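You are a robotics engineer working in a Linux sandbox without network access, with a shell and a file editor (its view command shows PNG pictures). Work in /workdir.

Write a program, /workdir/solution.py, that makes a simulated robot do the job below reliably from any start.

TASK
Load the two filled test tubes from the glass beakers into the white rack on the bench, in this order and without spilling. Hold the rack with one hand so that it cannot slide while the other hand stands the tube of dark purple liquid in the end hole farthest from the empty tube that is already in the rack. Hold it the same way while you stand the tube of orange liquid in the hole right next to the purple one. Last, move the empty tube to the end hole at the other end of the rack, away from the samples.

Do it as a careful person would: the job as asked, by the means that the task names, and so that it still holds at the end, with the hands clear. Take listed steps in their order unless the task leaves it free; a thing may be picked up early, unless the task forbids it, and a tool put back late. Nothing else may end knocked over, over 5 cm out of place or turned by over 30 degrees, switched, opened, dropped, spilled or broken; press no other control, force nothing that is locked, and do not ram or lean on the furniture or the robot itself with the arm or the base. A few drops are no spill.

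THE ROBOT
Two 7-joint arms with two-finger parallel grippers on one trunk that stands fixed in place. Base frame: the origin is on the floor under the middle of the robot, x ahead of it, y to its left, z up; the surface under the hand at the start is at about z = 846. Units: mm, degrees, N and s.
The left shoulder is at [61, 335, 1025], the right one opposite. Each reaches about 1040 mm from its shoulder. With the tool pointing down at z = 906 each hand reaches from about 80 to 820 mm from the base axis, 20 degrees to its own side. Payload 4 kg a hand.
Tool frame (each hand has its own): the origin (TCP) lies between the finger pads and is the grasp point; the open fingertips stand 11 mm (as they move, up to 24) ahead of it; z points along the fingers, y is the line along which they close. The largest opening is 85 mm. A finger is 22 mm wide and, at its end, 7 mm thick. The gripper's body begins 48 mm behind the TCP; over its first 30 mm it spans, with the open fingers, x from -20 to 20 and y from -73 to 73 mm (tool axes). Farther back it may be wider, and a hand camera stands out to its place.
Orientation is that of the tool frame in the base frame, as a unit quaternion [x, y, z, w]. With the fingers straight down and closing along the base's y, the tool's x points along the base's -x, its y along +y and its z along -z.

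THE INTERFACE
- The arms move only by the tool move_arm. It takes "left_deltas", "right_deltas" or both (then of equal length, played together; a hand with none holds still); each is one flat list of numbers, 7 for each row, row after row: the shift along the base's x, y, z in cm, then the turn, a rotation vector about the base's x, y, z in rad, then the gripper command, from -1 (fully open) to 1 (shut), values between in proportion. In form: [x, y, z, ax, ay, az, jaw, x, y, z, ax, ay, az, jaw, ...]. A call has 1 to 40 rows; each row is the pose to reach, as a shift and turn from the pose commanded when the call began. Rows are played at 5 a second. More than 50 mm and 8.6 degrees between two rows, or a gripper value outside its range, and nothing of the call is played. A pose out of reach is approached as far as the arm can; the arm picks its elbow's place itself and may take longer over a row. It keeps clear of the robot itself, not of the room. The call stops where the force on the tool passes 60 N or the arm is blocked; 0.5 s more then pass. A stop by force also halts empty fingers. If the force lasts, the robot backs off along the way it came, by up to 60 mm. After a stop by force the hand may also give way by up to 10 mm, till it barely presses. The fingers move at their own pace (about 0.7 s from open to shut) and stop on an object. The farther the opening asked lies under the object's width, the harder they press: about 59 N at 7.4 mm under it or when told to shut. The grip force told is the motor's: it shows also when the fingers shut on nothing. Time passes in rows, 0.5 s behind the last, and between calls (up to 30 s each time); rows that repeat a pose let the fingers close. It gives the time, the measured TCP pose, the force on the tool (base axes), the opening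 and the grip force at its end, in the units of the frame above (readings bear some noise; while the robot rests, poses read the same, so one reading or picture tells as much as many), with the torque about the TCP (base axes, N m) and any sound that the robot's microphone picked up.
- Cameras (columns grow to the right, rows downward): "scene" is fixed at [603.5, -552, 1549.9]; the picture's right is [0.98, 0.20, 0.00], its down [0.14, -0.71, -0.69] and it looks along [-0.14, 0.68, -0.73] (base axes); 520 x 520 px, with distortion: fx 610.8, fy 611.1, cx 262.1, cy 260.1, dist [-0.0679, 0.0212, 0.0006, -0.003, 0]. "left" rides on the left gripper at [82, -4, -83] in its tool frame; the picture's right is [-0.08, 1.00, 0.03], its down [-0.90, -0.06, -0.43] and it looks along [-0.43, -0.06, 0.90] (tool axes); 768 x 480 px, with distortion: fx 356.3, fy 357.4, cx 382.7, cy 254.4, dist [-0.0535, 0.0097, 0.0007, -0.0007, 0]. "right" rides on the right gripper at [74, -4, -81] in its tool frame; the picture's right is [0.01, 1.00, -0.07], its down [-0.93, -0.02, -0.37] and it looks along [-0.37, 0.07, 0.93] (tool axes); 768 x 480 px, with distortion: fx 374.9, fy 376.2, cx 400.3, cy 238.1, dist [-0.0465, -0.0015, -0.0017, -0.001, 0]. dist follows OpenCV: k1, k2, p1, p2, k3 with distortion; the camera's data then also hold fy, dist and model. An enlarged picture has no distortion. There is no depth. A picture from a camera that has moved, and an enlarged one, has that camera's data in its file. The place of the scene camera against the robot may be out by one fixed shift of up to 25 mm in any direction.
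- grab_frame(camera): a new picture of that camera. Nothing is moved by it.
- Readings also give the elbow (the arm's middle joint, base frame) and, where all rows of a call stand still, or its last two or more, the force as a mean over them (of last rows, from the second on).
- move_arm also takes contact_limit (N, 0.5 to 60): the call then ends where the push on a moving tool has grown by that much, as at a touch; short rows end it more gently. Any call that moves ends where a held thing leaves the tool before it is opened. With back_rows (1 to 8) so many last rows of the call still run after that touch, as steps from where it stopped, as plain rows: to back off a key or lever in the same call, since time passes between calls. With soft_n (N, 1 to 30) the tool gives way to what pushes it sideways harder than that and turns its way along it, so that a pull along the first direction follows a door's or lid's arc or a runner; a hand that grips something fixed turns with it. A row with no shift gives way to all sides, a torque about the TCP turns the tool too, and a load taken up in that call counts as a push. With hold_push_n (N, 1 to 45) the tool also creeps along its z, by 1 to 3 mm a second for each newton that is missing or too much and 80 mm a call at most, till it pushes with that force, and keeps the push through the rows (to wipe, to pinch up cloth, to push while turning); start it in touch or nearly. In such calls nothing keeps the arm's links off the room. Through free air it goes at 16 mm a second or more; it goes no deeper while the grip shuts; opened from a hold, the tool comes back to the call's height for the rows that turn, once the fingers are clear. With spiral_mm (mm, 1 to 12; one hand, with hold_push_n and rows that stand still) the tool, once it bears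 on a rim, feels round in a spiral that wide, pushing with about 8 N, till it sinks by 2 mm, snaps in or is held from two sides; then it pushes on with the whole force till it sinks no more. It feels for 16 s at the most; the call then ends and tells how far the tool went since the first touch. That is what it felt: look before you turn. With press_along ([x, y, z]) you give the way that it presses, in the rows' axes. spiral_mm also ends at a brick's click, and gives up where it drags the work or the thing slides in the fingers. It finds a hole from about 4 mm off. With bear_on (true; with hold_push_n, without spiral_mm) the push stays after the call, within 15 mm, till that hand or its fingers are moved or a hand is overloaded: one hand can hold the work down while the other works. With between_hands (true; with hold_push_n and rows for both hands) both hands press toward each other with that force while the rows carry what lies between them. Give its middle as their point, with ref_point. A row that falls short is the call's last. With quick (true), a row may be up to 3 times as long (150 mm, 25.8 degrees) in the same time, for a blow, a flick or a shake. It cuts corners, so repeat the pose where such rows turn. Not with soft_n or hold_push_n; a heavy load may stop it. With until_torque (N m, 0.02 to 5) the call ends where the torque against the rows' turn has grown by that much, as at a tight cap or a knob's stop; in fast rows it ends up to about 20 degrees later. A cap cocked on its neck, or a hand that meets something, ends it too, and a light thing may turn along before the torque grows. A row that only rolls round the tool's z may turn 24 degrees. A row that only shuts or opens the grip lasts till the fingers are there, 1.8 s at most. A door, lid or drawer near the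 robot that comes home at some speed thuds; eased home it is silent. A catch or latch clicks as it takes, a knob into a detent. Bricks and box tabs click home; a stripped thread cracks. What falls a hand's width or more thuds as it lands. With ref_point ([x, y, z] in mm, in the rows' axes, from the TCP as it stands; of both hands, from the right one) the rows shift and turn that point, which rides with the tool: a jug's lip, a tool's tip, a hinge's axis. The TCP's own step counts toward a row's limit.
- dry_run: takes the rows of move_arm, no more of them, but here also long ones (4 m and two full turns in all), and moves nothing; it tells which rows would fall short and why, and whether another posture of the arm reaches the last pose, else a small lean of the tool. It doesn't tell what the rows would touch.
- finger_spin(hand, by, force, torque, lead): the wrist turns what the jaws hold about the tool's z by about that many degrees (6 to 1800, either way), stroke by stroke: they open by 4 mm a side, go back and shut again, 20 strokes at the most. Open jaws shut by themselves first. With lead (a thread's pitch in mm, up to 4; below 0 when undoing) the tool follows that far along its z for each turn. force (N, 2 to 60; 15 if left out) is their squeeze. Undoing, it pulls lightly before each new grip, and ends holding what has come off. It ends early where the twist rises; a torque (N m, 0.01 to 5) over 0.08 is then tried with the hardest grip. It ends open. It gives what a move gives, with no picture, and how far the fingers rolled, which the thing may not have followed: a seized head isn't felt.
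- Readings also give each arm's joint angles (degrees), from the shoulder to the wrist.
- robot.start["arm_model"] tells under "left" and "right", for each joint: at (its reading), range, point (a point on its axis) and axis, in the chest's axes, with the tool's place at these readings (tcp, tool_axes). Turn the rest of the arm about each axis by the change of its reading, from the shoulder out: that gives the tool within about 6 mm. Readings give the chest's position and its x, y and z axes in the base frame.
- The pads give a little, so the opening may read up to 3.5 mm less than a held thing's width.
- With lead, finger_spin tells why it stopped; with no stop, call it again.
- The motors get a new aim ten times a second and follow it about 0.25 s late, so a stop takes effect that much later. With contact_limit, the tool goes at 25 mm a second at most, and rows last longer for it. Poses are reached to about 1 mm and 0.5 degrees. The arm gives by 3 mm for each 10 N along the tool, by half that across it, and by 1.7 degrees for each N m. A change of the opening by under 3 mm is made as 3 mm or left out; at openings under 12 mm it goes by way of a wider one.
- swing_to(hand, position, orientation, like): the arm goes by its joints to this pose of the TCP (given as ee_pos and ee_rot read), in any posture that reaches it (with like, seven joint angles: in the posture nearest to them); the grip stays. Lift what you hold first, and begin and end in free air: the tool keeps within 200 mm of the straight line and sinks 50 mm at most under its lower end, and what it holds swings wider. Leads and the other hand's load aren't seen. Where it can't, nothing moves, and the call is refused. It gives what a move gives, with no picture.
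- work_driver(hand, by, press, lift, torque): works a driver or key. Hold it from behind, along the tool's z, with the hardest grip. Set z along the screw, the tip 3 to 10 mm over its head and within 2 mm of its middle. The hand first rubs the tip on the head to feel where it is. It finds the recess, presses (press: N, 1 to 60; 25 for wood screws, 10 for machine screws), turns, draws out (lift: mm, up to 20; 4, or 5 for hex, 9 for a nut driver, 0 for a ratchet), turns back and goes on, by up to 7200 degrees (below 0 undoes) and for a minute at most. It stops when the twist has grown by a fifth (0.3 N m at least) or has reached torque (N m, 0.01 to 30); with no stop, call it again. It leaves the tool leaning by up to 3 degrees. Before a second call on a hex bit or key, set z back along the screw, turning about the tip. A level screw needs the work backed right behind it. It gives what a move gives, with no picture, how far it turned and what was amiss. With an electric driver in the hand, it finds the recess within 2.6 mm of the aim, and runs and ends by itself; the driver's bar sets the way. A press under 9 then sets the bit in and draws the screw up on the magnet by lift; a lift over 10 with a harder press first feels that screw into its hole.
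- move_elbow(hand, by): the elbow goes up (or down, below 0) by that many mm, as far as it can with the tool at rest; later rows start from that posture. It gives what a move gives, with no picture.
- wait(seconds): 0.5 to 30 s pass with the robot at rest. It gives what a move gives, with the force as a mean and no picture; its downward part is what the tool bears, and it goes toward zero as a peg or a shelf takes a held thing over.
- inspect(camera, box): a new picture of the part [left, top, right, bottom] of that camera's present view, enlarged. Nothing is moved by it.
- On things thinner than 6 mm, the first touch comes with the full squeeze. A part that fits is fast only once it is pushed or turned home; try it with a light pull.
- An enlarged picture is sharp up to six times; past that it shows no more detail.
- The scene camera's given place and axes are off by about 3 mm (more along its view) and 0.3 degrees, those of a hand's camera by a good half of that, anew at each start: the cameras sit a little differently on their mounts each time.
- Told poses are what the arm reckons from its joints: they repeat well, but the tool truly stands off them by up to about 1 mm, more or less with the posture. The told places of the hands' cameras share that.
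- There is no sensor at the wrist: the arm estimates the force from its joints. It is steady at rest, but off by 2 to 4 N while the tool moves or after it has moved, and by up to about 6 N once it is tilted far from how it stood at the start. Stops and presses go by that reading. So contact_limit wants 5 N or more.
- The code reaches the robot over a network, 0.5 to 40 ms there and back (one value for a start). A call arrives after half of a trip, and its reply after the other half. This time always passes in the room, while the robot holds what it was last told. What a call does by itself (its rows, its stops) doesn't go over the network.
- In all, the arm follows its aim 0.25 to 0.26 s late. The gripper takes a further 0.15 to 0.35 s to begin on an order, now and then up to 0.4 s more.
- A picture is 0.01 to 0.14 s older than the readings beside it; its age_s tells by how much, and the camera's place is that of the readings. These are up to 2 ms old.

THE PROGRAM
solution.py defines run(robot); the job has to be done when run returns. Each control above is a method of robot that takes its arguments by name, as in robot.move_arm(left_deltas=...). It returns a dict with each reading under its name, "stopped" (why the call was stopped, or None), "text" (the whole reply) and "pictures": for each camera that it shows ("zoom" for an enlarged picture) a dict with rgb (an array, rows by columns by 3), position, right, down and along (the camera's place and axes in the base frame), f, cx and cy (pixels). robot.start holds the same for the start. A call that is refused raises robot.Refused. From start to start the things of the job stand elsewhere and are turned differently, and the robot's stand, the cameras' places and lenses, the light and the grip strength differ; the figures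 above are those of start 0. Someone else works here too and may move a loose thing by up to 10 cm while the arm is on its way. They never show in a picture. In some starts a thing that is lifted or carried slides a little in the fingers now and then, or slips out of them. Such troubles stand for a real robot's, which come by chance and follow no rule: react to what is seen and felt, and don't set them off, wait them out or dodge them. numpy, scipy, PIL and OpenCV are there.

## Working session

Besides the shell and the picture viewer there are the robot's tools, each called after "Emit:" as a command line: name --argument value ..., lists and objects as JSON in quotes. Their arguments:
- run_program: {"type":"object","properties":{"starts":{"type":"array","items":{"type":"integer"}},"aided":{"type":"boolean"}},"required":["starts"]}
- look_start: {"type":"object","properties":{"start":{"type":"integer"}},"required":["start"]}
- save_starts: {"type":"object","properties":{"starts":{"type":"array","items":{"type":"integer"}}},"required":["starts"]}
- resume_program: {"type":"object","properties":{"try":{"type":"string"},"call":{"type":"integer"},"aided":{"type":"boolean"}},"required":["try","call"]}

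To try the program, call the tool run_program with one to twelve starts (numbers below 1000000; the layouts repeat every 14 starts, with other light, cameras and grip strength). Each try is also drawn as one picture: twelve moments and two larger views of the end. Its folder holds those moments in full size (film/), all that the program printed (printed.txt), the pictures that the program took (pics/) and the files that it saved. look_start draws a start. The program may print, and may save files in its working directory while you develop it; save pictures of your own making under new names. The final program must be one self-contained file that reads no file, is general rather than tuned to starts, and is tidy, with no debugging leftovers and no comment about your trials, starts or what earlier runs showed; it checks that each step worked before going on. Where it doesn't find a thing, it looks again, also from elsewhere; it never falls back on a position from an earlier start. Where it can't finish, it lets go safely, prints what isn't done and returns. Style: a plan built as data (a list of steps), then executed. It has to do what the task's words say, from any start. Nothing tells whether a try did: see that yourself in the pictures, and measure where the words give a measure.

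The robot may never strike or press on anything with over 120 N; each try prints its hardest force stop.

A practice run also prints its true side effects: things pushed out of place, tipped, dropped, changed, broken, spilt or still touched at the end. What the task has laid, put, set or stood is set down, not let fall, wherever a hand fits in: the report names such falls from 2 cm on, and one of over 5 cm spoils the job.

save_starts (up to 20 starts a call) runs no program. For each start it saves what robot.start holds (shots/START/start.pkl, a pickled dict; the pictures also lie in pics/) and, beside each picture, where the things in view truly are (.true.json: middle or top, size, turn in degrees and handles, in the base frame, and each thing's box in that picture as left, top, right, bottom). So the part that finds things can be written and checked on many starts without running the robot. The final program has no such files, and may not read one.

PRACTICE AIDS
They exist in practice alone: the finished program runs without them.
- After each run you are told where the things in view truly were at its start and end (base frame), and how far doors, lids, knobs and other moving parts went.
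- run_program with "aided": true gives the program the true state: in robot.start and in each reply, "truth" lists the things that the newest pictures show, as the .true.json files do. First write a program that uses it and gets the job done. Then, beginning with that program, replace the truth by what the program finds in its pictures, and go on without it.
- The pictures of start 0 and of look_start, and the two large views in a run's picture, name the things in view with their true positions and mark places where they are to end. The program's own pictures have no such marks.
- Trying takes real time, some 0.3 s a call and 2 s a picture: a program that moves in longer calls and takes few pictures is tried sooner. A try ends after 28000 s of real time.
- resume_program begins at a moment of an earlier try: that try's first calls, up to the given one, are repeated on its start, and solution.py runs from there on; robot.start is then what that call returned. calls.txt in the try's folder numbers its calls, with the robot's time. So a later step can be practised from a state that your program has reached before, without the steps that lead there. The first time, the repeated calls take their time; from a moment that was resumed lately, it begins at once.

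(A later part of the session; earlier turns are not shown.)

```bash
cd /workdir; python3 -c "
import json,pickle,cv2,numpy as np
for s in range(14):
    seen={}
    for c in ['scene','left','right']:
      for ss in [s,s+14]:
        try: T=json.load(open(f'shots/{ss}/pics/000_{c}.true.json'))['things']
        except: continue
        for t in T:
            if 'hole' in t['name'] or t['name']=='test tube' or 'beaker' in t['name'] or t['name']=='cap': continue
            seen[(t['name'],tuple(t['centre']))]=t
    print('==',s,'; '.join(f\"{t['name']} {t['centre'][:2]} {t['size']}\" for t in seen.values()))
ims=[]
for s in [1,4,8,11]:
    d=pickle.load(open(f'shots/{s}/start.pkl','rb'))
    ims.append(np.hstack([d['pictures'][c]['rgb'][:,:,::-1] for c in ['right','left']]))
cv2.imwrite('dev/m0.png',np.vstack(ims[:3]))
from scipy.spatial.transform import Rotation as R
for s in range(20):
    d=pickle.load(open(f'shots/{s}/start.pkl','rb'))
    o=[]
    for h in ['left','right']:
        Rm=R.from_quat(d[h+'_ee_rot']).as_matrix(); p=d['pictures'][h]
        o+=[np.round(Rm.T@(p['position']-d[h+'_ee_pos'])),np.round(Rm.T@p['along'],2),p['f']]
    print(s,*o, np.round(d['left_joint angles']), np.round(d['right_joint angles']))
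" | sed 's/\.0\b//g'
```

```text
== 0 test tube rack [479, -27] [177, 46, 79]; conical flask [641, 180] [88, 88, 144]; lab bottle [566, -355] [74, 74, 144]Traceback (most recent call last):
  File "<string>", line 12, in <module>
    print('==',s,'; '.join(f"{t['name']} {t['centre'][:2]} {t['size']}" for t in seen.values()))
                 ~~~~~~~~~^^^^^^^^^^^^^^^^^^^^^^^^^^^^^^^^^^^^^^^^^^^^^^^^^^^^^^^^^^^^^^^^^^^^^
  File "<string>", line 12, in <genexpr>
    print('==',s,'; '.join(f"{t['name']} {t['centre'][:2]} {t['size']}" for t in seen.values()))
                                                            ~^^^^^^^^
KeyError: 'size'
```

View /workdir/dev/m0.png

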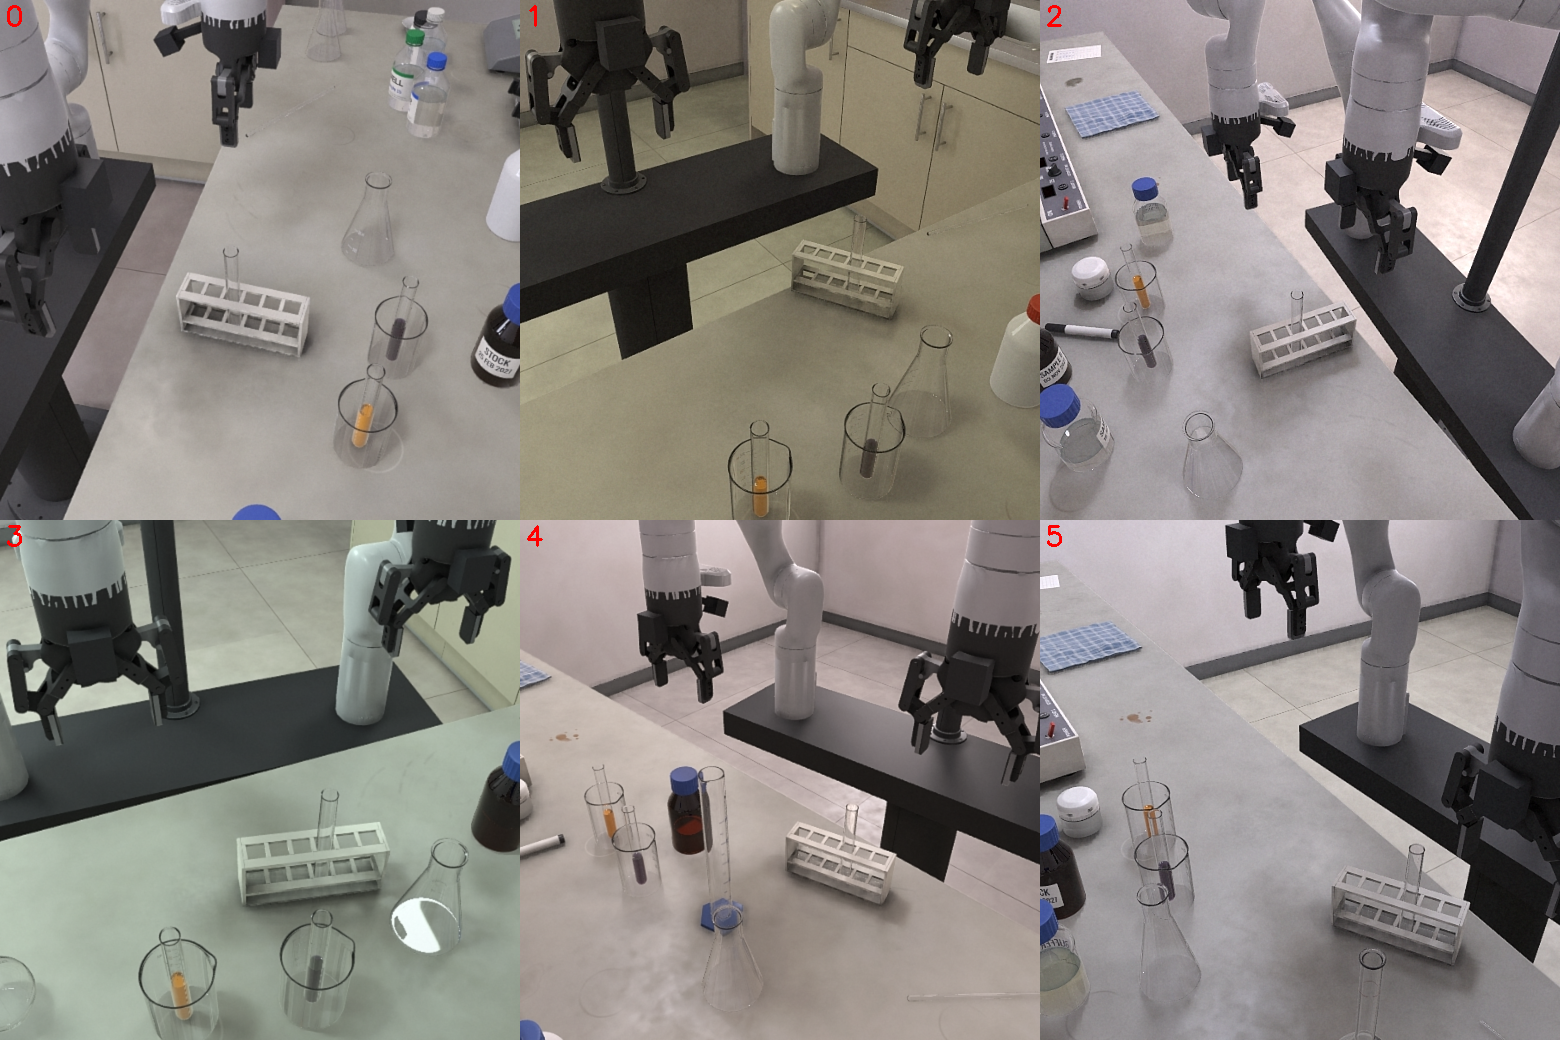

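```bash
cd /workdir; python3 -c "
import json,pickle,cv2,numpy as np
for s in range(14):
    seen={}
    for c in ['scene','left','right']:
      for ss in [s,s+14]:
        try: T=json.load(open(f'shots/{ss}/pics/000_{c}.true.json'))['things']
        except: continue
        for t in T:
            if 'hole' in t['name'] or t['name']=='test tube' or 'beaker' in t['name'] or t['name']=='cap': continue
            seen[(t['name'],tuple(t['centre']))]=t
    print('==',s,'; '.join(f\"{t['name']} {t['centre'][:2]} {t.get('size')}\" for t in seen.values()))
ims=[]
for s in [1,4,8,11]:
    d=pickle.load(open(f'shots/{s}/start.pkl','rb'))
    ims.append(np.hstack([d['pictures'][c]['rgb'][:,:,::-1] for c in ['right','left']]))
cv2.imwrite('dev/m0.png',np.vstack(ims[:3]))
from scipy.spatial.transform import Rotation as R
for s in range(20):
    d=pickle.load(open(f'shots/{s}/start.pkl','rb'))
    o=[]
    for h in ['left','right']:
        Rm=R.from_quat(d[h+'_ee_rot']).as_matrix(); p=d['pictures'][h]
        o+=[np.round(Rm.T@(p['position']-d[h+'_ee_pos'])),np.round(Rm.T@p['along'],2),p['f']]
    print(s,*o, np.round(d['left_joint angles']), np.round(d['right_joint angles']))
" | sed 's/\.0\b//g'
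```

```text
== 0 test tube rack [479, -27] [177, 46, 79]; conical flask [641, 180] [88, 88, 144]; lab bottle [566, -355] [74, 74, 144]
== 1 test tube rack [443, 152] [156, 41, 70]; wash bottle [710, 243] [101, 69, 182]; conical flask [663, 94] [78, 78, 130]; stirring rod [407, 490] [234, 6, 6]; sample bottle [706, 476] [71, 71, 144]; bottle cap [676, 577] [35, 35, 15]; dial [756, -226] None; bottle cap [706, 476] [35, 35, 15]; sample bottle [676, 577] [71, 71, 144]; funnel [855, 336] [95, 81, 82]
== 2 test tube rack [403, 45] [178, 47, 79]; lab bottle [583, -376] [74, 74, 144]; dial [731, -264] None; conical flask [612, 180] [89, 89, 142]; kitchen timer [731, -264] [69, 69, 38]; marker [764, -154] [17, 17, 132]; stirring rod [354, 503] [279, 8, 8]; bottle cap [612, 551] [35, 35, 16]
== 3 test tube rack [478, 67] [176, 46, 78]; lab bottle [477, 341] [73, 73, 142]; measuring flask [541, -308] [79, 79, 214]; conical flask [579, 179] [87, 87, 141]; dial [716, -215] None; marker [711, -107] [17, 17, 131]; kitchen timer [716, -215] [69, 69, 39]
== 4 test tube rack [469, 46] [155, 41, 69]; lab bottle [545, -186] [60, 60, 132]; measuring cylinder [629, -42] [66, 57, 242]; bottle cap [733, 321] [33, 33, 15]; stirring rod [515, 315] [239, 7, 7]; bottle cap [703, 410] [33, 33, 15]; sample bottle [733, 321] [65, 65, 147]; marker [725, -376] [15, 15, 116]; dial [681, -491] None; distiller power switch [656, -553] None; kitchen timer [681, -491] [61, 61, 33]
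== 5 test tube rack [437, 81] [163, 43, 73]; measuring flask [612, 203] [70, 70, 205]; stirring rod [456, 358] [252, 7, 7]; bottle cap [717, 361] [36, 36, 14]; bottle cap [683, 456] [36, 36, 14]; sample bottle [717, 361] [72, 72, 142]; sample bottle [683, 456] [72, 72, 142]; dial [663, -382] None; lab bottle [754, -242] [68, 68, 132]; kitchen timer [663, -382] [62, 62, 35]; conical flask [696, -40] [75, 75, 142]
== 6 test tube rack [421, 38] [176, 46, 78]; conical flask [656, 90] [93, 93, 147]; dial [692, -351] None; marker [714, -179] [17, 17, 131]; distiller power switch [648, -472] None; kitchen timer [692, -351] [65, 65, 35]; lab bottle [767, 36] [73, 73, 142]
== 7 test tube rack [463, -96] [180, 47, 80]; jar lid [707, -370] [58, 58, 16]; conical flask [644, -17] [86, 86, 165]; bead jar [707, -370] [68, 68, 100]; dial [646, -511] None; distiller power switch [629, -585] None; kitchen timer [646, -511] [62, 62, 39]; marker [771, -313] [17, 17, 134]
== 8 test tube rack [536, 177] [159, 42, 71]; measuring cylinder [613, 272] [63, 54, 236]; bottle cap [699, 401] [34, 34, 16]; bottle cap [666, 488] [34, 34, 16]; conical flask [598, 57] [85, 85, 145]; sample bottle [699, 401] [68, 68, 156]; stirring rod [381, 475] [224, 6, 6]; sample bottle [666, 488] [68, 68, 156]
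== 9 test tube rack [555, 129] [177, 46, 79]; conical flask [696, 188] [90, 90, 146]; dial [650, -358] None; marker [739, -145] [17, 17, 131]; measuring cylinder [794, -58] [73, 63, 278]; kitchen timer [650, -358] [67, 67, 38]; distiller power switch [685, -453] None
== 10 test tube rack [393, 20] [162, 42, 72]; conical flask [676, 121] [85, 85, 139]; bottle cap [639, 454] [32, 32, 14]; stirring rod [390, 445] [253, 7, 7]; dial [662, -349] None; sample bottle [639, 454] [64, 64, 142]; kitchen timer [662, -349] [62, 62, 35]
== 11 test tube rack [376, 160] [180, 47, 81]; lab bottle [563, -267] [75, 75, 146]; conical flask [674, 161] [90, 90, 144]; dial [716, -209] None; bottle cap [636, 596] [39, 39, 17]
== 12 test tube rack [537, 177] [160, 42, 71]; bottle cap [710, 425] [37, 37, 15]; bottle cap [677, 527] [37, 37, 15]; sample bottle [710, 425] [74, 74, 151]; stirring rod [438, 489] [225, 6, 6]; sample bottle [677, 527] [74, 74, 151]; bottle cap [718, 623] [37, 37, 15]; sample bottle [718, 623] [74, 74, 151]
== 13 test tube rack [369, 148] [178, 47, 79]; bottle cap [525, 363] [37, 37, 16]; spare bottle [525, 363] [75, 75, 155]; bottle cap [649, 455] [37, 37, 16]; conical flask [634, 115] [96, 96, 149]; sample bottle [649, 455] [75, 75, 155]; lab bottle [511, -405] [74, 74, 144]
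0 [ 82.  -3. -83.] [-0.42 -0.06  0.9 ] 356.3 [ 74.  -4. -81.] [-0.37  0.07  0.93] 374.9 [ 13.  20. -25.  71.   8.  91. 143.] [124. -23.  78.  80.  23. 104. 139.]
1 [ 79.  -1. -80.] [-0.46  0.06  0.89] 348.7 [ 78.  -3. -82.] [-0.47 -0.07  0.88] 354.6 [ -6.  17. -22.  82.   6.  82. 165.] [ -0.  18. -36.  83.  10.  82. 144.]
2 [ 75.  -3. -85.] [-0.39 -0.    0.92] 330.6 [ 76.   1. -80.] [-0.4  -0.02  0.91] 360.3 [ 36.   7.   1.  77.  -0.  96. 145.] [ -9.  19. -48.  82.  14.  85. 142.]
3 [ 80.   0. -85.] [-0.48 -0.06  0.87] 320 [ 78.  -2. -81.] [-0.43 -0.05  0.9 ] 355.7 [ -1.   8. -22.  83.   3.  90. 159.] [  4.  18. -34.  72.  10.  92. 144.]
4 [ 77.   6. -81.] [-0.38  0.06  0.92] 301.9 [ 78.  -3. -86.] [-0.48 -0.02  0.88] 280.7 [-11.  28. -45.  78.  20.  81. 146.] [-17.  28. -47.  89.  21.  72. 147.]
5 [ 79.   6. -82.] [-0.43 -0.06  0.9 ] 342.8 [ 81.   6. -82.] [-0.46 -0.03  0.89] 335.8 [-20.  26. -49.  86.  20.  77. 150.] [-18.  17. -55.  82.  14.  88. 144.]
6 [ 72.  -2. -82.] [-0.48 -0.04  0.88] 310.8 [ 81.  -3. -86.] [-0.39 -0.02  0.92] 359.1 [  8.  14. -23.  75.   5.  92. 151.] [ -8.  16. -43.  76.  11.  93. 146.]
7 [ 76.   5. -82.] [-0.49 -0.06  0.87] 313.1 [ 81.  -1. -85.] [-0.41  0.06  0.91] 328.4 [ 19.  20. -18.  67.   6.  94. 144.] [-45.  26. -76.  81.  25.  92. 151.]
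8 [ 80.   4. -87.] [-0.43  0.05  0.9 ] 340.8 [ 80.  -3. -87.] [-0.39 -0.01  0.92] 298.4 [-39.  32. -80.  82.  32.  92. 142.] [ -1.  20. -39.  85.  13.  80. 141.]
9 [ 79.   1. -87.] [-0.47 -0.02  0.88] 319.2 [ 74.   3. -82.] [-0.45  0.07  0.89] 332.6 [-24.   8. -46.  86.   6.  88. 158.] [  7.  19. -31.  72.   9.  91. 144.]
10 [ 78.  -4. -80.] [-0.4   0.04  0.91] 335.6 [ 79.   0. -82.] [-0.41 -0.02  0.91] 349.2 [ -8.  14. -39.  86.   9.  83. 149.] [-41.  20. -80.  86.  20.  90. 142.]
11 [ 83.  -4. -86.] [-0.45 -0.    0.89] 313.7 [ 81.   5. -82.] [-0.5  -0.01  0.87] 379.4 [ -51.   31. -107.   82.   30.  105.  131.] [ 42.  15.   0.  75.  -0.  90. 138.]
12 [ 79.   3. -84.] [-0.39  0.02  0.92] 368.4 [ 81.  -0. -84.] [-0.37 -0.05  0.93] 360.8 [  30.   24.   56.   78.  -20.   88. -154.] [ 14.  21. -25.  72.   8.  89. 142.]
13 [ 78.  -4. -80.] [-0.5  -0.06  0.87] 347.2 [ 74.   5. -81.] [-0.36  0.07  0.93] 294 [ -7.   7. -27.  75.   3.  99. 161.] [ 36.   9.  -1.  73.   0.  98. 143.]
14 [ 78.   5. -84.] [-0.5  -0.04  0.87] 312.2 [ 78.  -2. -81.] [-0.48 -0.01  0.88] 341.4 [ 39.  10.   1.  76.  -0.  94. 142.] [ 32.   4.   0.  73.   0. 103. 148.]
15 [ 80.  -4. -81.] [-0.4  -0.05  0.92] 382.8 [ 81.  -5. -84.] [-0.46 -0.03  0.89] 398.6 [-27.  34. -47.  83.  25.  75. 158.] [ 15.  21. -23.  75.   8.  86. 142.]
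16 [ 79.   4. -84.] [-0.35  0.03  0.94] 369 [ 81.   1. -83.] [-0.45 -0.02  0.89] 328.4 [-34.  26. -84.  81.  26.  96. 134.] [-10.  15. -44.  75.  10.  94. 148.]
17 [ 77.  -4. -83.] [-0.35  0.    0.94] 369.1 [ 82.  -5. -85.] [-0.39  0.06  0.92] 348.2 [ -8.   6. -27.  81.   3.  94. 162.] [-23.  18. -60.  83.  16.  87. 143.]
18 [ 76.  -1. -87.] [-0.38  0.02  0.92] 333 [ 82.   5. -84.] [-0.41 -0.    0.91] 291.4 [  8.  19. -29.  79.   9.  84. 143.] [-24.  32. -54.  84.  26.  78. 149.]
19 [ 80.  -3. -84.] [-0.41  0.04  0.91] 378.3 [ 76.   6. -84.] [-0.38  0.04  0.92] 337.5 [ -6.  13. -35.  79.   7.  91. 151.] [-17.  28. -51.  81.  22.  81. 146.]
```

View /workdir/dev/m0.png

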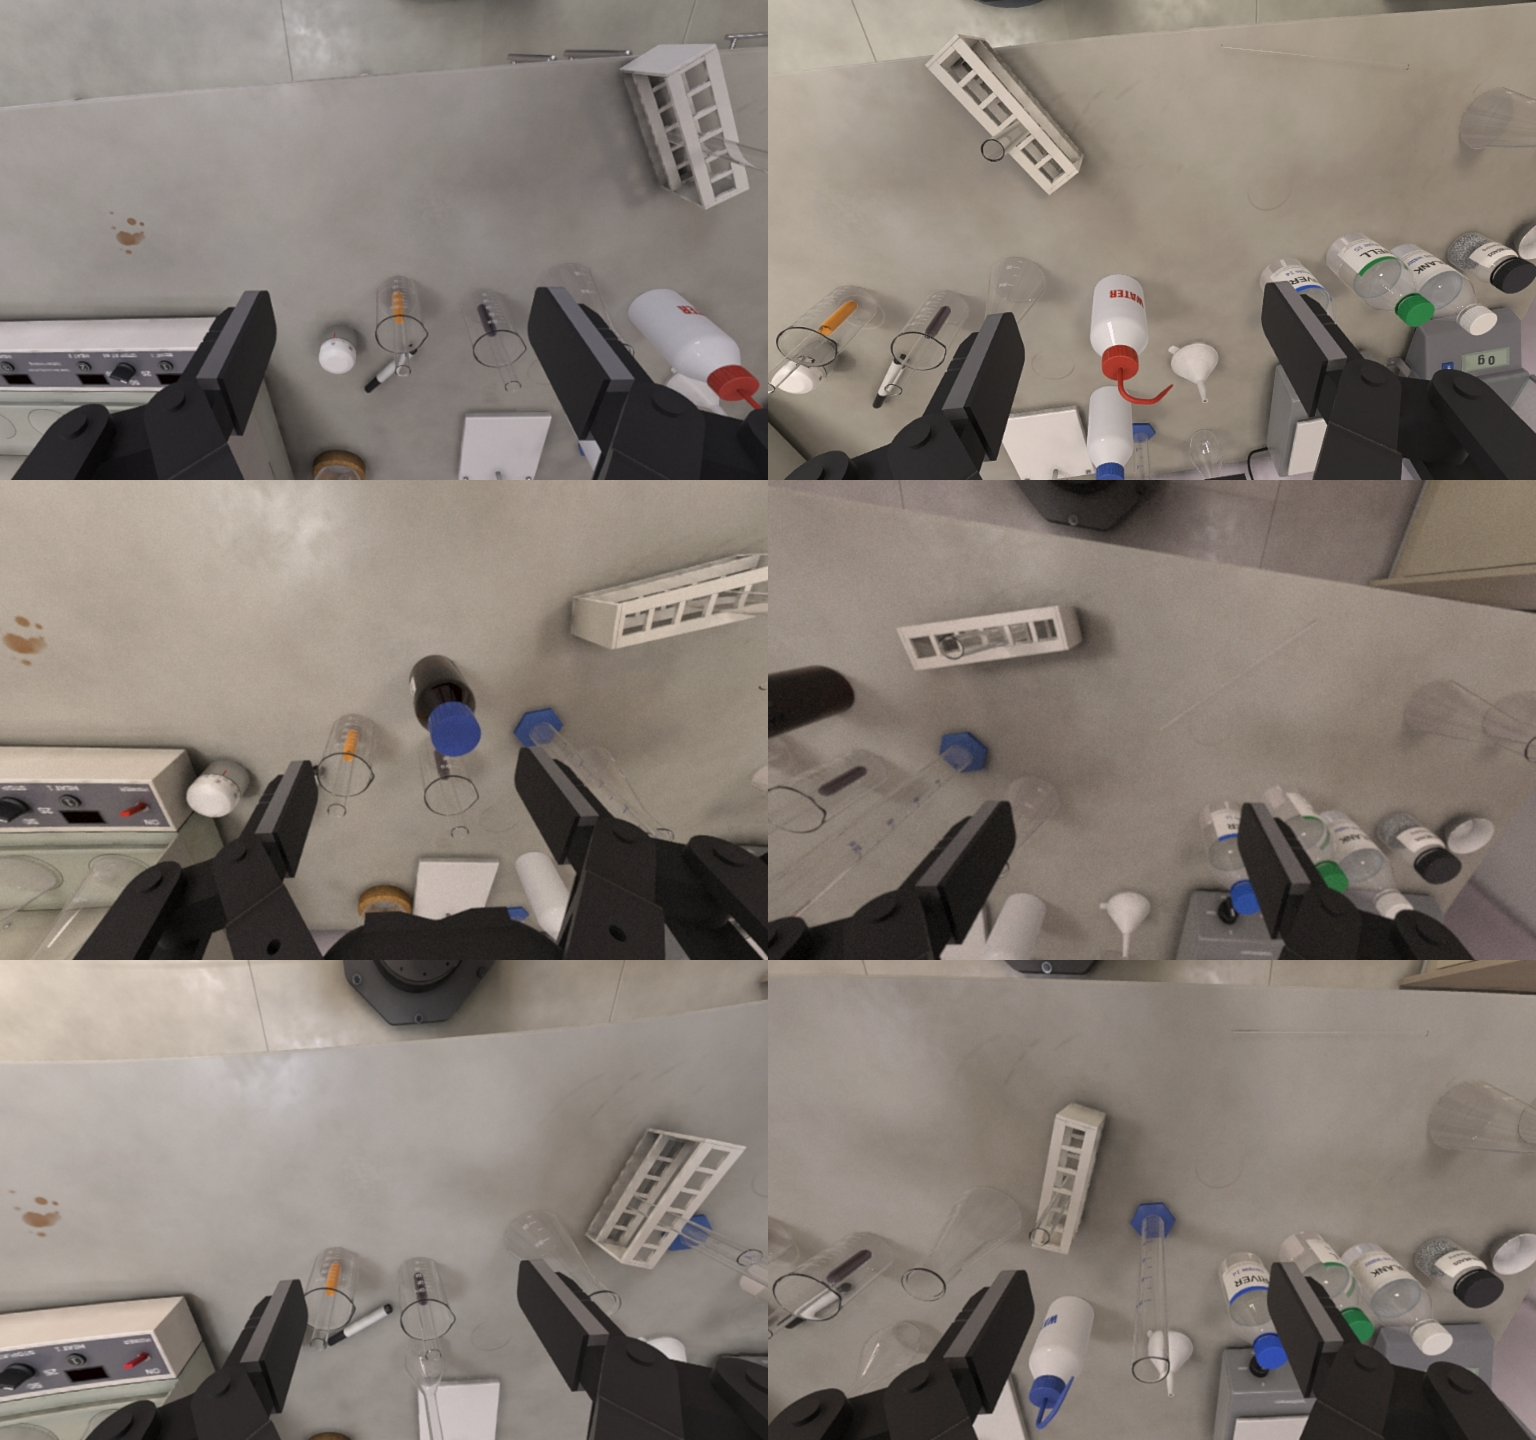

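```bash
cd /workdir; cat > dev/base.py <<'EOF'
import numpy as np, cv2, pickle, time
from scipy.spatial.transform import Rotation as Rot
def orient(yaw, tilt, top):
    """tool points toward yaw, tilt from straight down; camera ahead (top) or behind"""
    y,t=np.radians(yaw),np.radians(tilt)
    h=np.array([np.cos(y),np.sin(y),0]); up=np.array([0,0,1.])
    z=h*np.sin(t)-up*np.cos(t); x=h*np.cos(t)+up*np.sin(t)
    if not top: x=-x
    return np.column_stack([x,np.cross(z,x),z])
class Bot:
    def __init__(s,robot):
        s.r=robot; s.last=robot.start; s.jaw={'left':-1,'right':-1}; s.n=0
    def pose(s,h): return np.array(s.last[h+'_ee_pos']),Rot.from_quat(s.last[h+'_ee_rot']).as_matrix()
    def show(s,h,tag=''):
        l=s.last; print(tag,'t',l['time'],l[h+'_ee_pos'],'F',l[h+'_force'],'T',l[h+'_wrist_torque'],'gap',l[h+'_finger_gap'],l[h+'_finger_force'],l[h+'_joint angles'],l['stopped'],list(l.get('pictures',{})))
    def move(s,h,p=None,R=None,jaw=None,step=40,hold=0,**kw):
        p0,R0=s.pose(h)
        if p is None:p=p0
        if R is None:R=R0
        if jaw is not None:s.jaw[h]=jaw
        d=np.array(p)-p0; w=Rot.from_matrix(R@R0.T).as_rotvec()
        n=int(max(1,np.ceil(np.linalg.norm(d)/step),np.ceil(np.degrees(np.linalg.norm(w))/8)))
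        rows=[[*(d*k/n/10),*(w*k/n),s.jaw[h]] for k in list(range(1,n+1))+[n]*hold]
        s.last=s.r.move_arm(**{h+'_deltas':[float(x) for r in rows for x in r]},**kw)
        s.show(h,'move'); return s.last
    def swing(s,h,p,R,like=None):
        kw={} if like is None else {'like':like}
        try: s.last=s.r.swing_to(hand=h,position=[float(x) for x in p],orientation=[float(x) for x in Rot.from_matrix(R).as_quat()],**kw)
        except s.r.Refused as e: print('refused',e)
        s.show(h,'swing')
    def grab(s,c,name):
        o=s.r.grab_frame(camera=c); pickle.dump((dict(o),{k:v for k,v in s.last.items() if k!='pictures'}),open(name+'.pkl','wb')); return o
    def zoom(s,c,box,name):
        o=s.r.inspect(camera=c,box=box); pickle.dump((dict(o),{k:v for k,v in s.last.items() if k!='pictures'}),open(name+'.pkl','wb')); return o
EOF
cat > dev/e1.py <<'EOF'
def run(robot):
    b=Bot(robot)
    print(robot.start['truth'])
    o=b.move('left',[450,250,1150]); print(o['text']); print(o.keys())
    o=b.move('right',[480,-60,1090])
    o=b.grab('right','a'); print(o['text'],o.keys())
    o=b.zoom('right',[300,40,600,340],'az'); print(o['text'],{k:(v if k!='rgb' else v.shape) for k,v in o['pictures']['zoom'].items()})
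    b.move('right',[480,-150,1060],orient(90,40,False))
    b.move('right',[480,-120,960],orient(90,40,False))
    b.grab('right','b')
    b.move('right',[480,-150,1060],orient(90,40,False))
    b.move('right',[600,-190,1060],orient(15,30,False))
    b.grab('right','c')
    b.move('right',[658,-172,990],orient(15,30,False))
    b.grab('right','d')
    b.grab('scene','ds')
    b.move('right',jaw=1,hold=4)
    o=b.grab('right','e'); print(o['truth'])
    b.move('right',[658,-172,1110],step=20)
    o=b.grab('right','f'); print(o['truth'])
    b.grab('scene','fs')
    print(robot.dry_run(right_deltas=[30,0,0,0,0,0,1]))
    b.move('right',[658,-172,1000],step=20)
    b.move('right',[658,-172,985],step=2,contact_limit=6); print(b.last['text'])
    b.move('right',jaw=-0.2,hold=4)
    b.move('right',[600,-190,1060])
    o=b.grab('right','g'); print(o['truth'])
EOF
cat dev/base.py dev/e1.py > solution.py
```

```text
(no output)
```

Emit:
run_program --starts '[0]' --aided true

```text
start 0: the program ran to its end; ended at 25 s after 24 calls; force stops 0; side effects: none; picture: runs/002_start0/film.png
truly, at the start (base frame, mm): test tube rack middle [479.0, -27.0, 886.0], turned 176.0 degrees; test tube middle [691.0, -35.0, 929.0], turned -90.0 degrees; first rack hole top [548.0, -32.0, 850.0], turned 176.0 degrees; test tube middle [658.0, -172.0, 929.0], turned -90.0 degrees; second rack hole top [520.0, -30.0, 850.0], turned 176.0 degrees; test tube middle [465.0, -26.0, 929.0], turned 176.0 degrees; sixth rack hole top [411.0, -22.0, 850.0], turned 176.0 degrees; cap middle [566.0, -355.0, 982.0], turned -26.0 degrees; conical flask middle [641.0, 180.0, 918.0], turned -36.0 degrees; lab bottle middle [566.0, -355.0, 918.0], turned -26.0 degrees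; lab beaker middle [691.0, -33.0, 893.0], turned -90.0 degrees; lab beaker middle [658.0, -170.0, 893.0], turned -90.0 degrees; cap middle [838.0, -20.0, 982.0], turned -30.0 degrees
truly, at the end (base frame, mm): test tube rack middle [479.0, -27.0, 886.0], turned 176.0 degrees; test tube middle [691.0, -35.0, 929.0], turned -90.0 degrees; first rack hole top [548.0, -32.0, 850.0], turned 176.0 degrees; test tube middle [658.0, -171.0, 929.0], turned -91.0 degrees; second rack hole top [520.0, -30.0, 850.0], turned 176.0 degrees; test tube middle [465.0, -26.0, 929.0], turned 176.0 degrees; sixth rack hole top [411.0, -22.0, 850.0], turned 176.0 degrees; lab beaker middle [658.0, -170.0, 893.0], turned -90.0 degrees; cap middle [566.0, -355.0, 982.0], turned -26.0 degrees; lab bottle middle [566.0, -355.0, 918.0], turned -26.0 degrees; lab beaker middle [691.0, -33.0, 893.0], turned -90.0 degrees; dial middle [730.0, -359.0, 898.0], turned to 0.0 degrees (shut 0.0, open 355.0); kitchen timer middle [730.0, -359.0, 865.0], turned -151.0 degrees; cap middle [838.0, -20.0, 982.0], turned -30.0 degrees; marker middle [839.0, -263.0, 854.0], turned 107.0 degrees; distiller power switch middle [729.0, -461.0, 945.0], turned to -0.0 degrees (shut 0.0, open 50.0)
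truly, parts that move: dial turns from 0 (shut) to 355 (open) degrees: 0 at the start, 0 to 0 on the way, 0 at the end; distiller power switch turns from 0 (shut) to 50 (open) degrees: -0 at the start, -0 to -0 on the way, -0 at the end
3.8 [657.9, -172.0, 990.2] F [2.7, 1.0, -0.3] T [-0.35, 0.28, -0.01] gap 51.2 0.0 [153.9, -72.7, 70.2, 92.7, 95.6, 90.7, 126.5] None []
move t 24.9 [600.2, -190.2, 1059.7] F [2.4, 0.4, 0.4] T [-0.23, 0.38, 0.02] gap 51.2 0.1 [149.6, -65.4, 62.4, 96.1, 86.9, 96.3, 123.9] None []
[{'name': 'test tube rack', 'centre': [479.0, -27.0, 886.0], 'size': [177.0, 46.0, 79.0], 'yaw': 176.0, 'tilt': 0, 'foot_top_z': [846.0, 925.0]}, {'name': 'test tube', 'centre': [691.0, -35.0, 929.0], 'size': [20.0, 20.0, 158.0], 'yaw': -90.0, 'tilt': 0, 'foot_top_z': [850.0, 1008.0]}, {'name': 'first rack hole', 'top': [548.0, -32.0, 850.0], 'size': [22.0, 22.0], 'yaw': 176.0}, {'name': 'test tube', 'centre': [658.0, -171.0, 929.0], 'size': [20.0, 20.0, 158.0], 'yaw': -91.0, 'tilt': 0, 'foot_top_z': [850.0, 1008.0]}, {'name': 'second rack hole', 'top': [520.0, -30.0, 850.0], 'size': [22.0, 22.0], 'yaw': 176.0}, {'name': 'test tube', 'centre': [465.0, -26.0, 929.0], 'size': [20.0, 20.0, 158.0], 'yaw': 176.0, 'tilt': 0, 'foot_top_z': [850.0, 1009.0]}, {'name': 'sixth rack hole', 'top': [411.0, -22.0, 850.0], 'size': [22.0, 22.0], 'yaw': 176.0}, {'name': 'cap', 'centre': [566.0, -355.0, 982.0], 'size': [50.0, 50.0, 27.0], 'yaw': -26.0, 'tilt': 0, 'foot_top_z': [968.0, 995.0]}, {'name': 'lab beaker', 'centre': [658.0, -170.0, 893.0], 'size': [73.0, 70.0, 94.0], 'yaw': -90.0, 'tilt': 0, 'foot_top_z': [846.0, 940.0]}, {'name': 'lab bottle', 'centre': [566.0, -355.0, 918.0], 'size': [74.0, 74.0, 144.0], 'yaw': -26.0, 'tilt': 0, 'foot_top_z': [846.0, 990.0]}, {'name': 'lab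 beaker', 'centre': [691.0, -33.0, 893.0], 'size': [73.0, 70.0, 94.0], 'yaw': -90.0, 'tilt': 0, 'foot_top_z': [846.0, 940.0]}, {'name': 'dial', 'centre': [730.0, -359.0, 898.0], 'moves': 'turns', 'axis': [0.0, 0.0, -1.0], 'pivot': [730.0, -359.0, 888.0], 'now': 0.0, 'shut_open': [0.0, 355.0]}, {'name': 'kitchen timer', 'centre': [730.0, -359.0, 865.0], 'size': [62.0, 62.0, 37.0], 'yaw': -151.0, 'tilt': 0, 'foot_top_z': [846.0, 883.0]}, {'name': 'cap', 'centre': [838.0, -20.0, 982.0], 'size': [50.0, 50.0, 27.0], 'yaw': -30.0, 'tilt': 0, 'foot_top_z': [968.0, 995.0]}, {'name': 'marker', 'centre': [839.0, -263.0, 854.0], 'size': [17.0, 17.0, 132.0], 'yaw': 107.0, 'tilt': 90, 'foot_top_z': [843.0, 865.0]}, {'name': 'distiller power switch', 'centre': [729.0, -461.0, 945.0], 'handles': [[726.0, -461.0, 951.0]], 'moves': 'turns', 'axis': [0.01, 1.0, 0.0], 'pivot': [735.0, -462.0, 932.0], 'now': -0.0, 'shut_open': [0.0, 50.0]}]
```

```bash
cd /workdir/runs/002_start0; ls . pics film; cat calls.txt | cut -c1-200; grep -v "^\[{" printed.txt | cut -c1-900
```

```text
.:
a.pkl
az.pkl
b.pkl
c.pkl
calls.txt
d.pkl
ds.pkl
e.pkl
f.pkl
film
film.png
fs.pkl
g.pkl
pics
printed.txt
solution.py

film:
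00_0s.png
01_8s.png
02_8s.png
03_13s.png
04_13s.png
05_14s.png
06_14s.png
07_18s.png
08_18s.png
09_24s.png
10_24s.png
11_25s.png

pics:
000_left.json
000_left.png
000_right.json
000_right.png
000_scene.json
000_scene.png
003_right.json
003_right.png
004_zoom.json
004_zoom.png
008_right.json
008_right.png
011_right.json
011_right.png
014_right.json
014_right.png
015_scene.json
015_scene.png
017_right.json
017_right.png
019_right.json
019_right.png
020_scene.json
020_scene.png
027_right.json
027_right.png
1 2.1 s move_arm
2 4.7 s move_arm
3 4.7 s grab_frame
4 4.8 s inspect
5 8.2 s move_arm
6 9.0 s move_arm
7 9.0 s grab_frame
8 9.7 s move_arm
9 12.1 s move_arm
10 12.1 s grab_frame
11 13.4 s move_arm
12 13.5 s grab_frame
13 13.5 s grab_frame
14 15.9 s move_arm
15 15.9 s grab_frame
16 17.6 s move_arm
17 17.7 s grab_frame
18 17.7 s grab_frame
19 17.8 s dry_run
20 19.5 s move_arm
21 21.9 s move_arm
22 23.8 s move_arm
23 24.9 s move_arm
24 25.0 s grab_frame
move t 2.1 [450.7, 249.1, 1150.2] F [-1.1, -1.1, 0.4] T [-0.1, -0.12, 0.13] gap 85.2 0.0 [-4.5, 13.0, -21.6, 73.5, 4.8, 94.4, 163.8] None []
time: 2.1
left_ee_pos: [450.7, 249.1, 1150.2]
left_ee_rot: [0.0, 1.0, 0.0, 0.0]
left_force: [-1.1, -1.1, 0.4]
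left_wrist_torque: [-0.1, -0.12, 0.13]
left_finger_gap: 85.2
left_finger_force: 0.0
left_joint angles: [-4.5, 13.0, -21.6, 73.5, 4.8, 94.4, 163.8]
left_elbow: [151.9, 342.9, 1434.9]
right_ee_pos: [383.8, -253.6, 1183.1]
right_ee_rot: [0.0, 1.0, 0.0, 0.001]
right_force: [0.1, -0.2, 0.3]
right_wrist_torque: [0.0, 0.01, -0.06]
right_finger_gap: 85.2
right_finger_force: 0.1
right_joint angles: [123.5, -23.1, 77.9, 79.9, 23.3, 103.9, 139.3]
right_elbow: [156.1, -456.7, 1413.9]
left joints allow a turn about the tool's z of: [10.0, -350.0]
chest position: [0.2, -0.1, 1024.6]
chest axes: [[1.0, 0.0, 0.0], [0.0, 1.0, 0.0], [0.0, 0.0, 1.0]]
dict_keys(['stopped', 'text', 'time', 'left_ee_pos', 'left_ee_rot', 'left_force', 'left_wrist_torque', 'left_finger_gap', 'left_finger_force', 'left_joint angles', 'left_elbow', 'right_ee_pos', 'right_ee_rot', 'right_force', 'right_wrist_torque', 'right_finger_gap', 'right_finger_force', 'right_joint angles', 'right_elbow', "left joints allow a turn about the tool's z of", 'chest position', 'chest axes', 'truth', 'pictures'])
move t 4.7 [481.9, -60.8, 1091.3] F [0.0, -1.8, 0.4] T [0.27, -0.03, 0.02] gap 85.2 0.1 [175.2, -46.9, 91.8, 66.4, 49.1, 103.9, 113.1] None []
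taken dict_keys(['stopped', 'text', 'taken', 'truth', 'pictures'])
1.57 times; it has an f, cx and cy of its own {'position': array([ 407.5,  -64.5, 1172. ]), 'right': array([0.0013, 0.9966, 0.0825]), 'down': array([ 0.9275, -0.0321,  0.3725]), 'along': array([ 0.3739,  0.0761, -0.9244]), 'f': 587.4, 'cx': 302.5, 'cy': 317.3, 'age_s': 0.045, 'rgb': (480, 768, 3)}
move t 8.2 [476.8, -141.9, 1060.6] F [2.5, 1.2, -0.2] T [-0.12, 0.28, 0.43] gap 85.2 0.1 [161.5, -91.0, 24.4, 98.3, 77.1, 117.4, 175.3] None []
move t 9.0 [475.0, -138.5, 1050.1] F [3.7, -1.9, 0.1] T [0.09, 0.36, 0.52] gap 85.2 0.0 [162.0, -92.7, 24.1, 99.7, 77.8, 117.4, 175.4] None []
move t 9.7 [473.8, -138.8, 1050.9] F [3.6, -2.1, -0.6] T [0.34, 0.39, 0.57] gap 85.2 0.0 [161.9, -92.6, 24.0, 100.2, 77.8, 117.3, 175.3] None []
move t 12.1 [600.4, -190.2, 1059.8] F [1.2, 0.2, 0.4] T [-0.32, 0.21, 0.04] gap 85.2 0.1 [149.8, -65.7, 62.1, 96.1, 87.2, 96.6, 123.8] None []
move t 13.4 [657.4, -172.1, 989.7] F [1.6, -1.9, 0.8] T [0.08, 0.27, 0.17] gap 85.2 0.0 [153.9, -72.7, 70.2, 92.8, 95.7, 90.8, 126.4] None []
move t 15.9 [657.3, -172.3, 990.1] F [1.6, -1.8, 0.8] T [0.08, 0.26, 0.17] gap 18.4 58.6 [153.8, -72.7, 70.1, 92.9, 95.7, 90.7, 126.4] None []
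move t 17.6 [657.8, -171.6, 1109.7] F [2.0, -1.9, 0.8] T [0.12, 0.25, 0.14] gap 18.4 58.4 [157.0, -62.4, 64.7, 77.3, 88.4, 97.7, 135.5] None []
{'stopped': None, 'text': 'right hand would fall short: row 1 (row 1: joint 1 at its end (1 is at the shoulder); short by 139.0 mm and 0.0 degrees; no clear posture reaches the last pose from here)', 'right hand would fall short': 'row 1 (row 1: joint 1 at its end (1 is at the shoulder); short by 139.0 mm and 0.0 degrees; no clear posture reaches the last pose from here)', 'truth': [{'name': 'test tube rack', 'centre': [479.0, -27.0, 886.0], 'size': [177.0, 46.0, 79.0], 'yaw': 176.0, 'tilt': 0, 'foot_top_z': [846.0, 925.0]}, {'name': 'test tube', 'centre': [691.0, -35.0, 929.0], 'size': [20.0, 20.0, 158.0], 'yaw': -90.0, 'tilt': 0, 'foot_top_z': [850.0, 1008.0]}, {'name': 'first rack hole', 'top': [548.0, -32.0, 850.0], 'size': [22.0, 22.0], 'yaw': 176.0}, {'name': 'test tube', 'centre': [660.0, -171.0, 1049.0], 'size': [20.0, 20.0, 158.0], 'yaw': -91.0, 'tilt': 0, 'foot_top_z': [970.0, 
move t 19.5 [658.4, -172.2, 1000.0] F [3.4, 0.6, -0.3] T [-0.32, 0.48, 0.08] gap 18.4 58.8 [153.9, -71.5, 70.0, 91.8, 94.6, 90.8, 127.0] None []
move t 21.9 [657.9, -172.0, 990.2] F [2.6, 0.9, 0.3] T [-0.36, 0.31, -0.02] gap 18.4 58.5 [153.9, -72.7, 70.2, 92.7, 95.6, 90.7, 126.5] stopped in row 8 (right hand): the force on the tool changed by as much as was asked; the commanded pose now lies on the row's line, as far along as the tool got []
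time: 21.9
left_ee_pos: [450.7, 249.1, 1150.3]
left_ee_rot: [0.0, 1.0, 0.0, 0.0]
left_force: [-0.3, 0.2, -0.3]
left_wrist_torque: [-0.12, -0.03, 0.01]
left_finger_gap: 85.2
left_finger_force: 0.0
left_joint angles: [-4.5, 13.0, -21.6, 73.5, 4.8, 94.3, 163.8]
left_elbow: [151.9, 342.9, 1434.8]
right_ee_pos: [657.9, -172.0, 990.2]
right_ee_rot: [-0.126, 0.958, 0.035, 0.256]
right_force: [2.6, 0.9, 0.3]
right_wrist_torque: [-0.36, 0.31, -0.02]
right_finger_gap: 18.4
right_finger_force: 58.5
right_joint angles: [153.9, -72.7, 70.2, 92.7, 95.6, 90.7, 126.5]
right_elbow: [423.2, -497.1, 1156.0]
right joints allow a turn about the tool's z of: [310.0, -40.0]
chest position: [0.2, -0.1, 1024.6]
chest axes: [[1.0, 0.0, 0.0], [0.0, 1.0, 0.0], [0.0, 0.0, 1.0]]
stopped in row 8 (right hand): the force on the tool changed by as much as was asked; the commanded pose now lies on the row's line, as far along as the tool got
move t 23.8 [657.9, -172.0, 990.2] F [2.7, 1.0, -0.3] T [-0.35, 0.28, -0.01] gap 51.2 0.0 [153.9, -72.7, 70.2, 92.7, 95.6, 90.7, 126.5] None []
move t 24.9 [600.2, -190.2, 1059.7] F [2.4, 0.4, 0.4] T [-0.23, 0.38, 0.02] gap 51.2 0.1 [149.6, -65.4, 62.4, 96.1, 86.9, 96.3, 123.9] None []
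```

View /workdir/runs/002_start0/film.png

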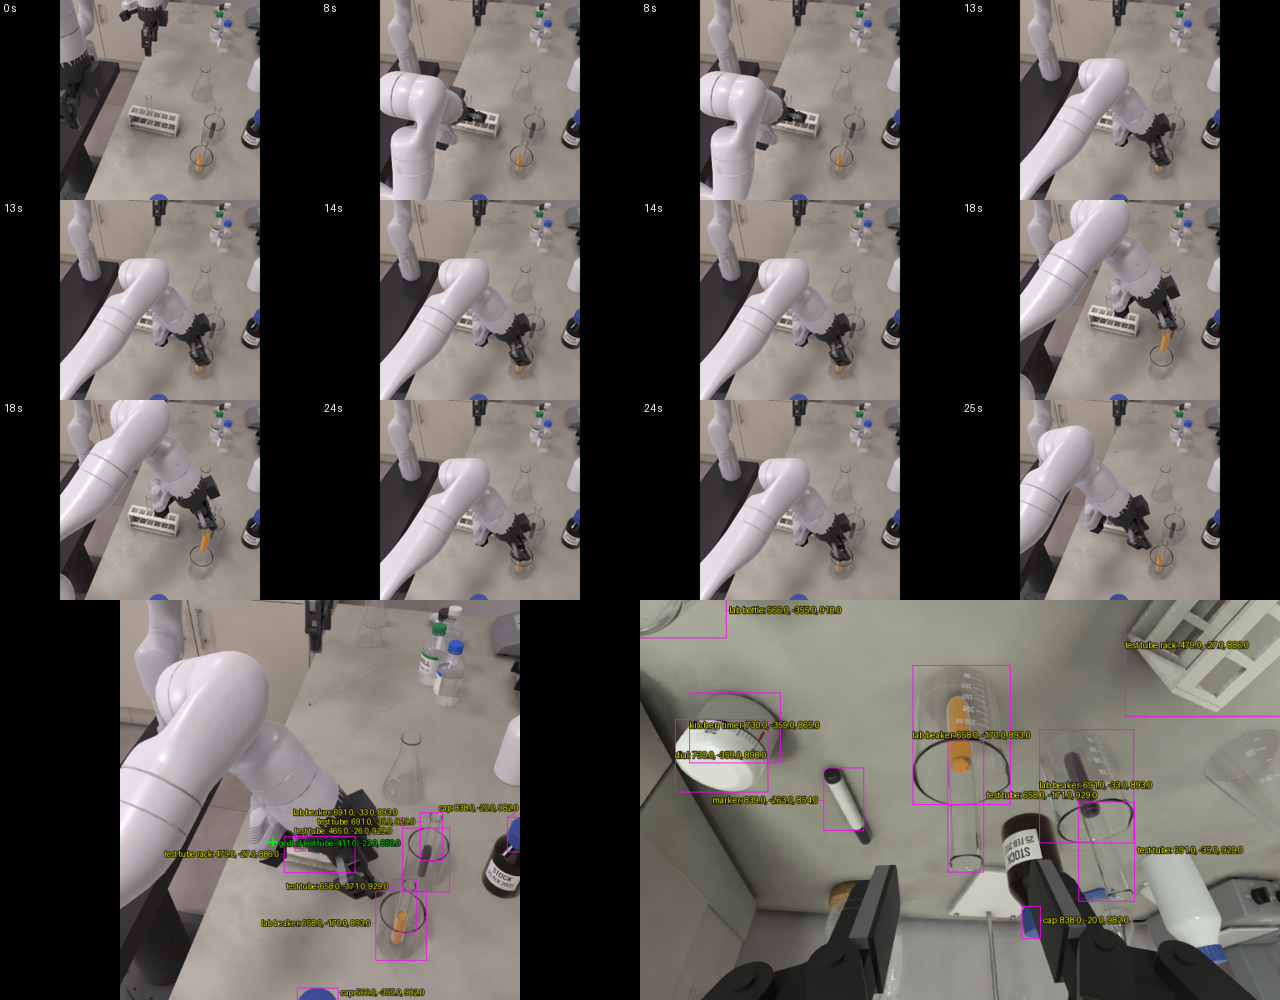

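```bash
cd /workdir/runs/002_start0/pics; python3 -c "
import cv2,numpy as np
a=[cv2.imread(f) for f in ['003_right.png','004_zoom.png','008_right.png','014_right.png','017_right.png','019_right.png']]
cv2.imwrite('/workdir/dev/m0.png',np.vstack([np.hstack(a[i:i+2]) for i in (0,2,4)]))"
```

```text
(no output)
```

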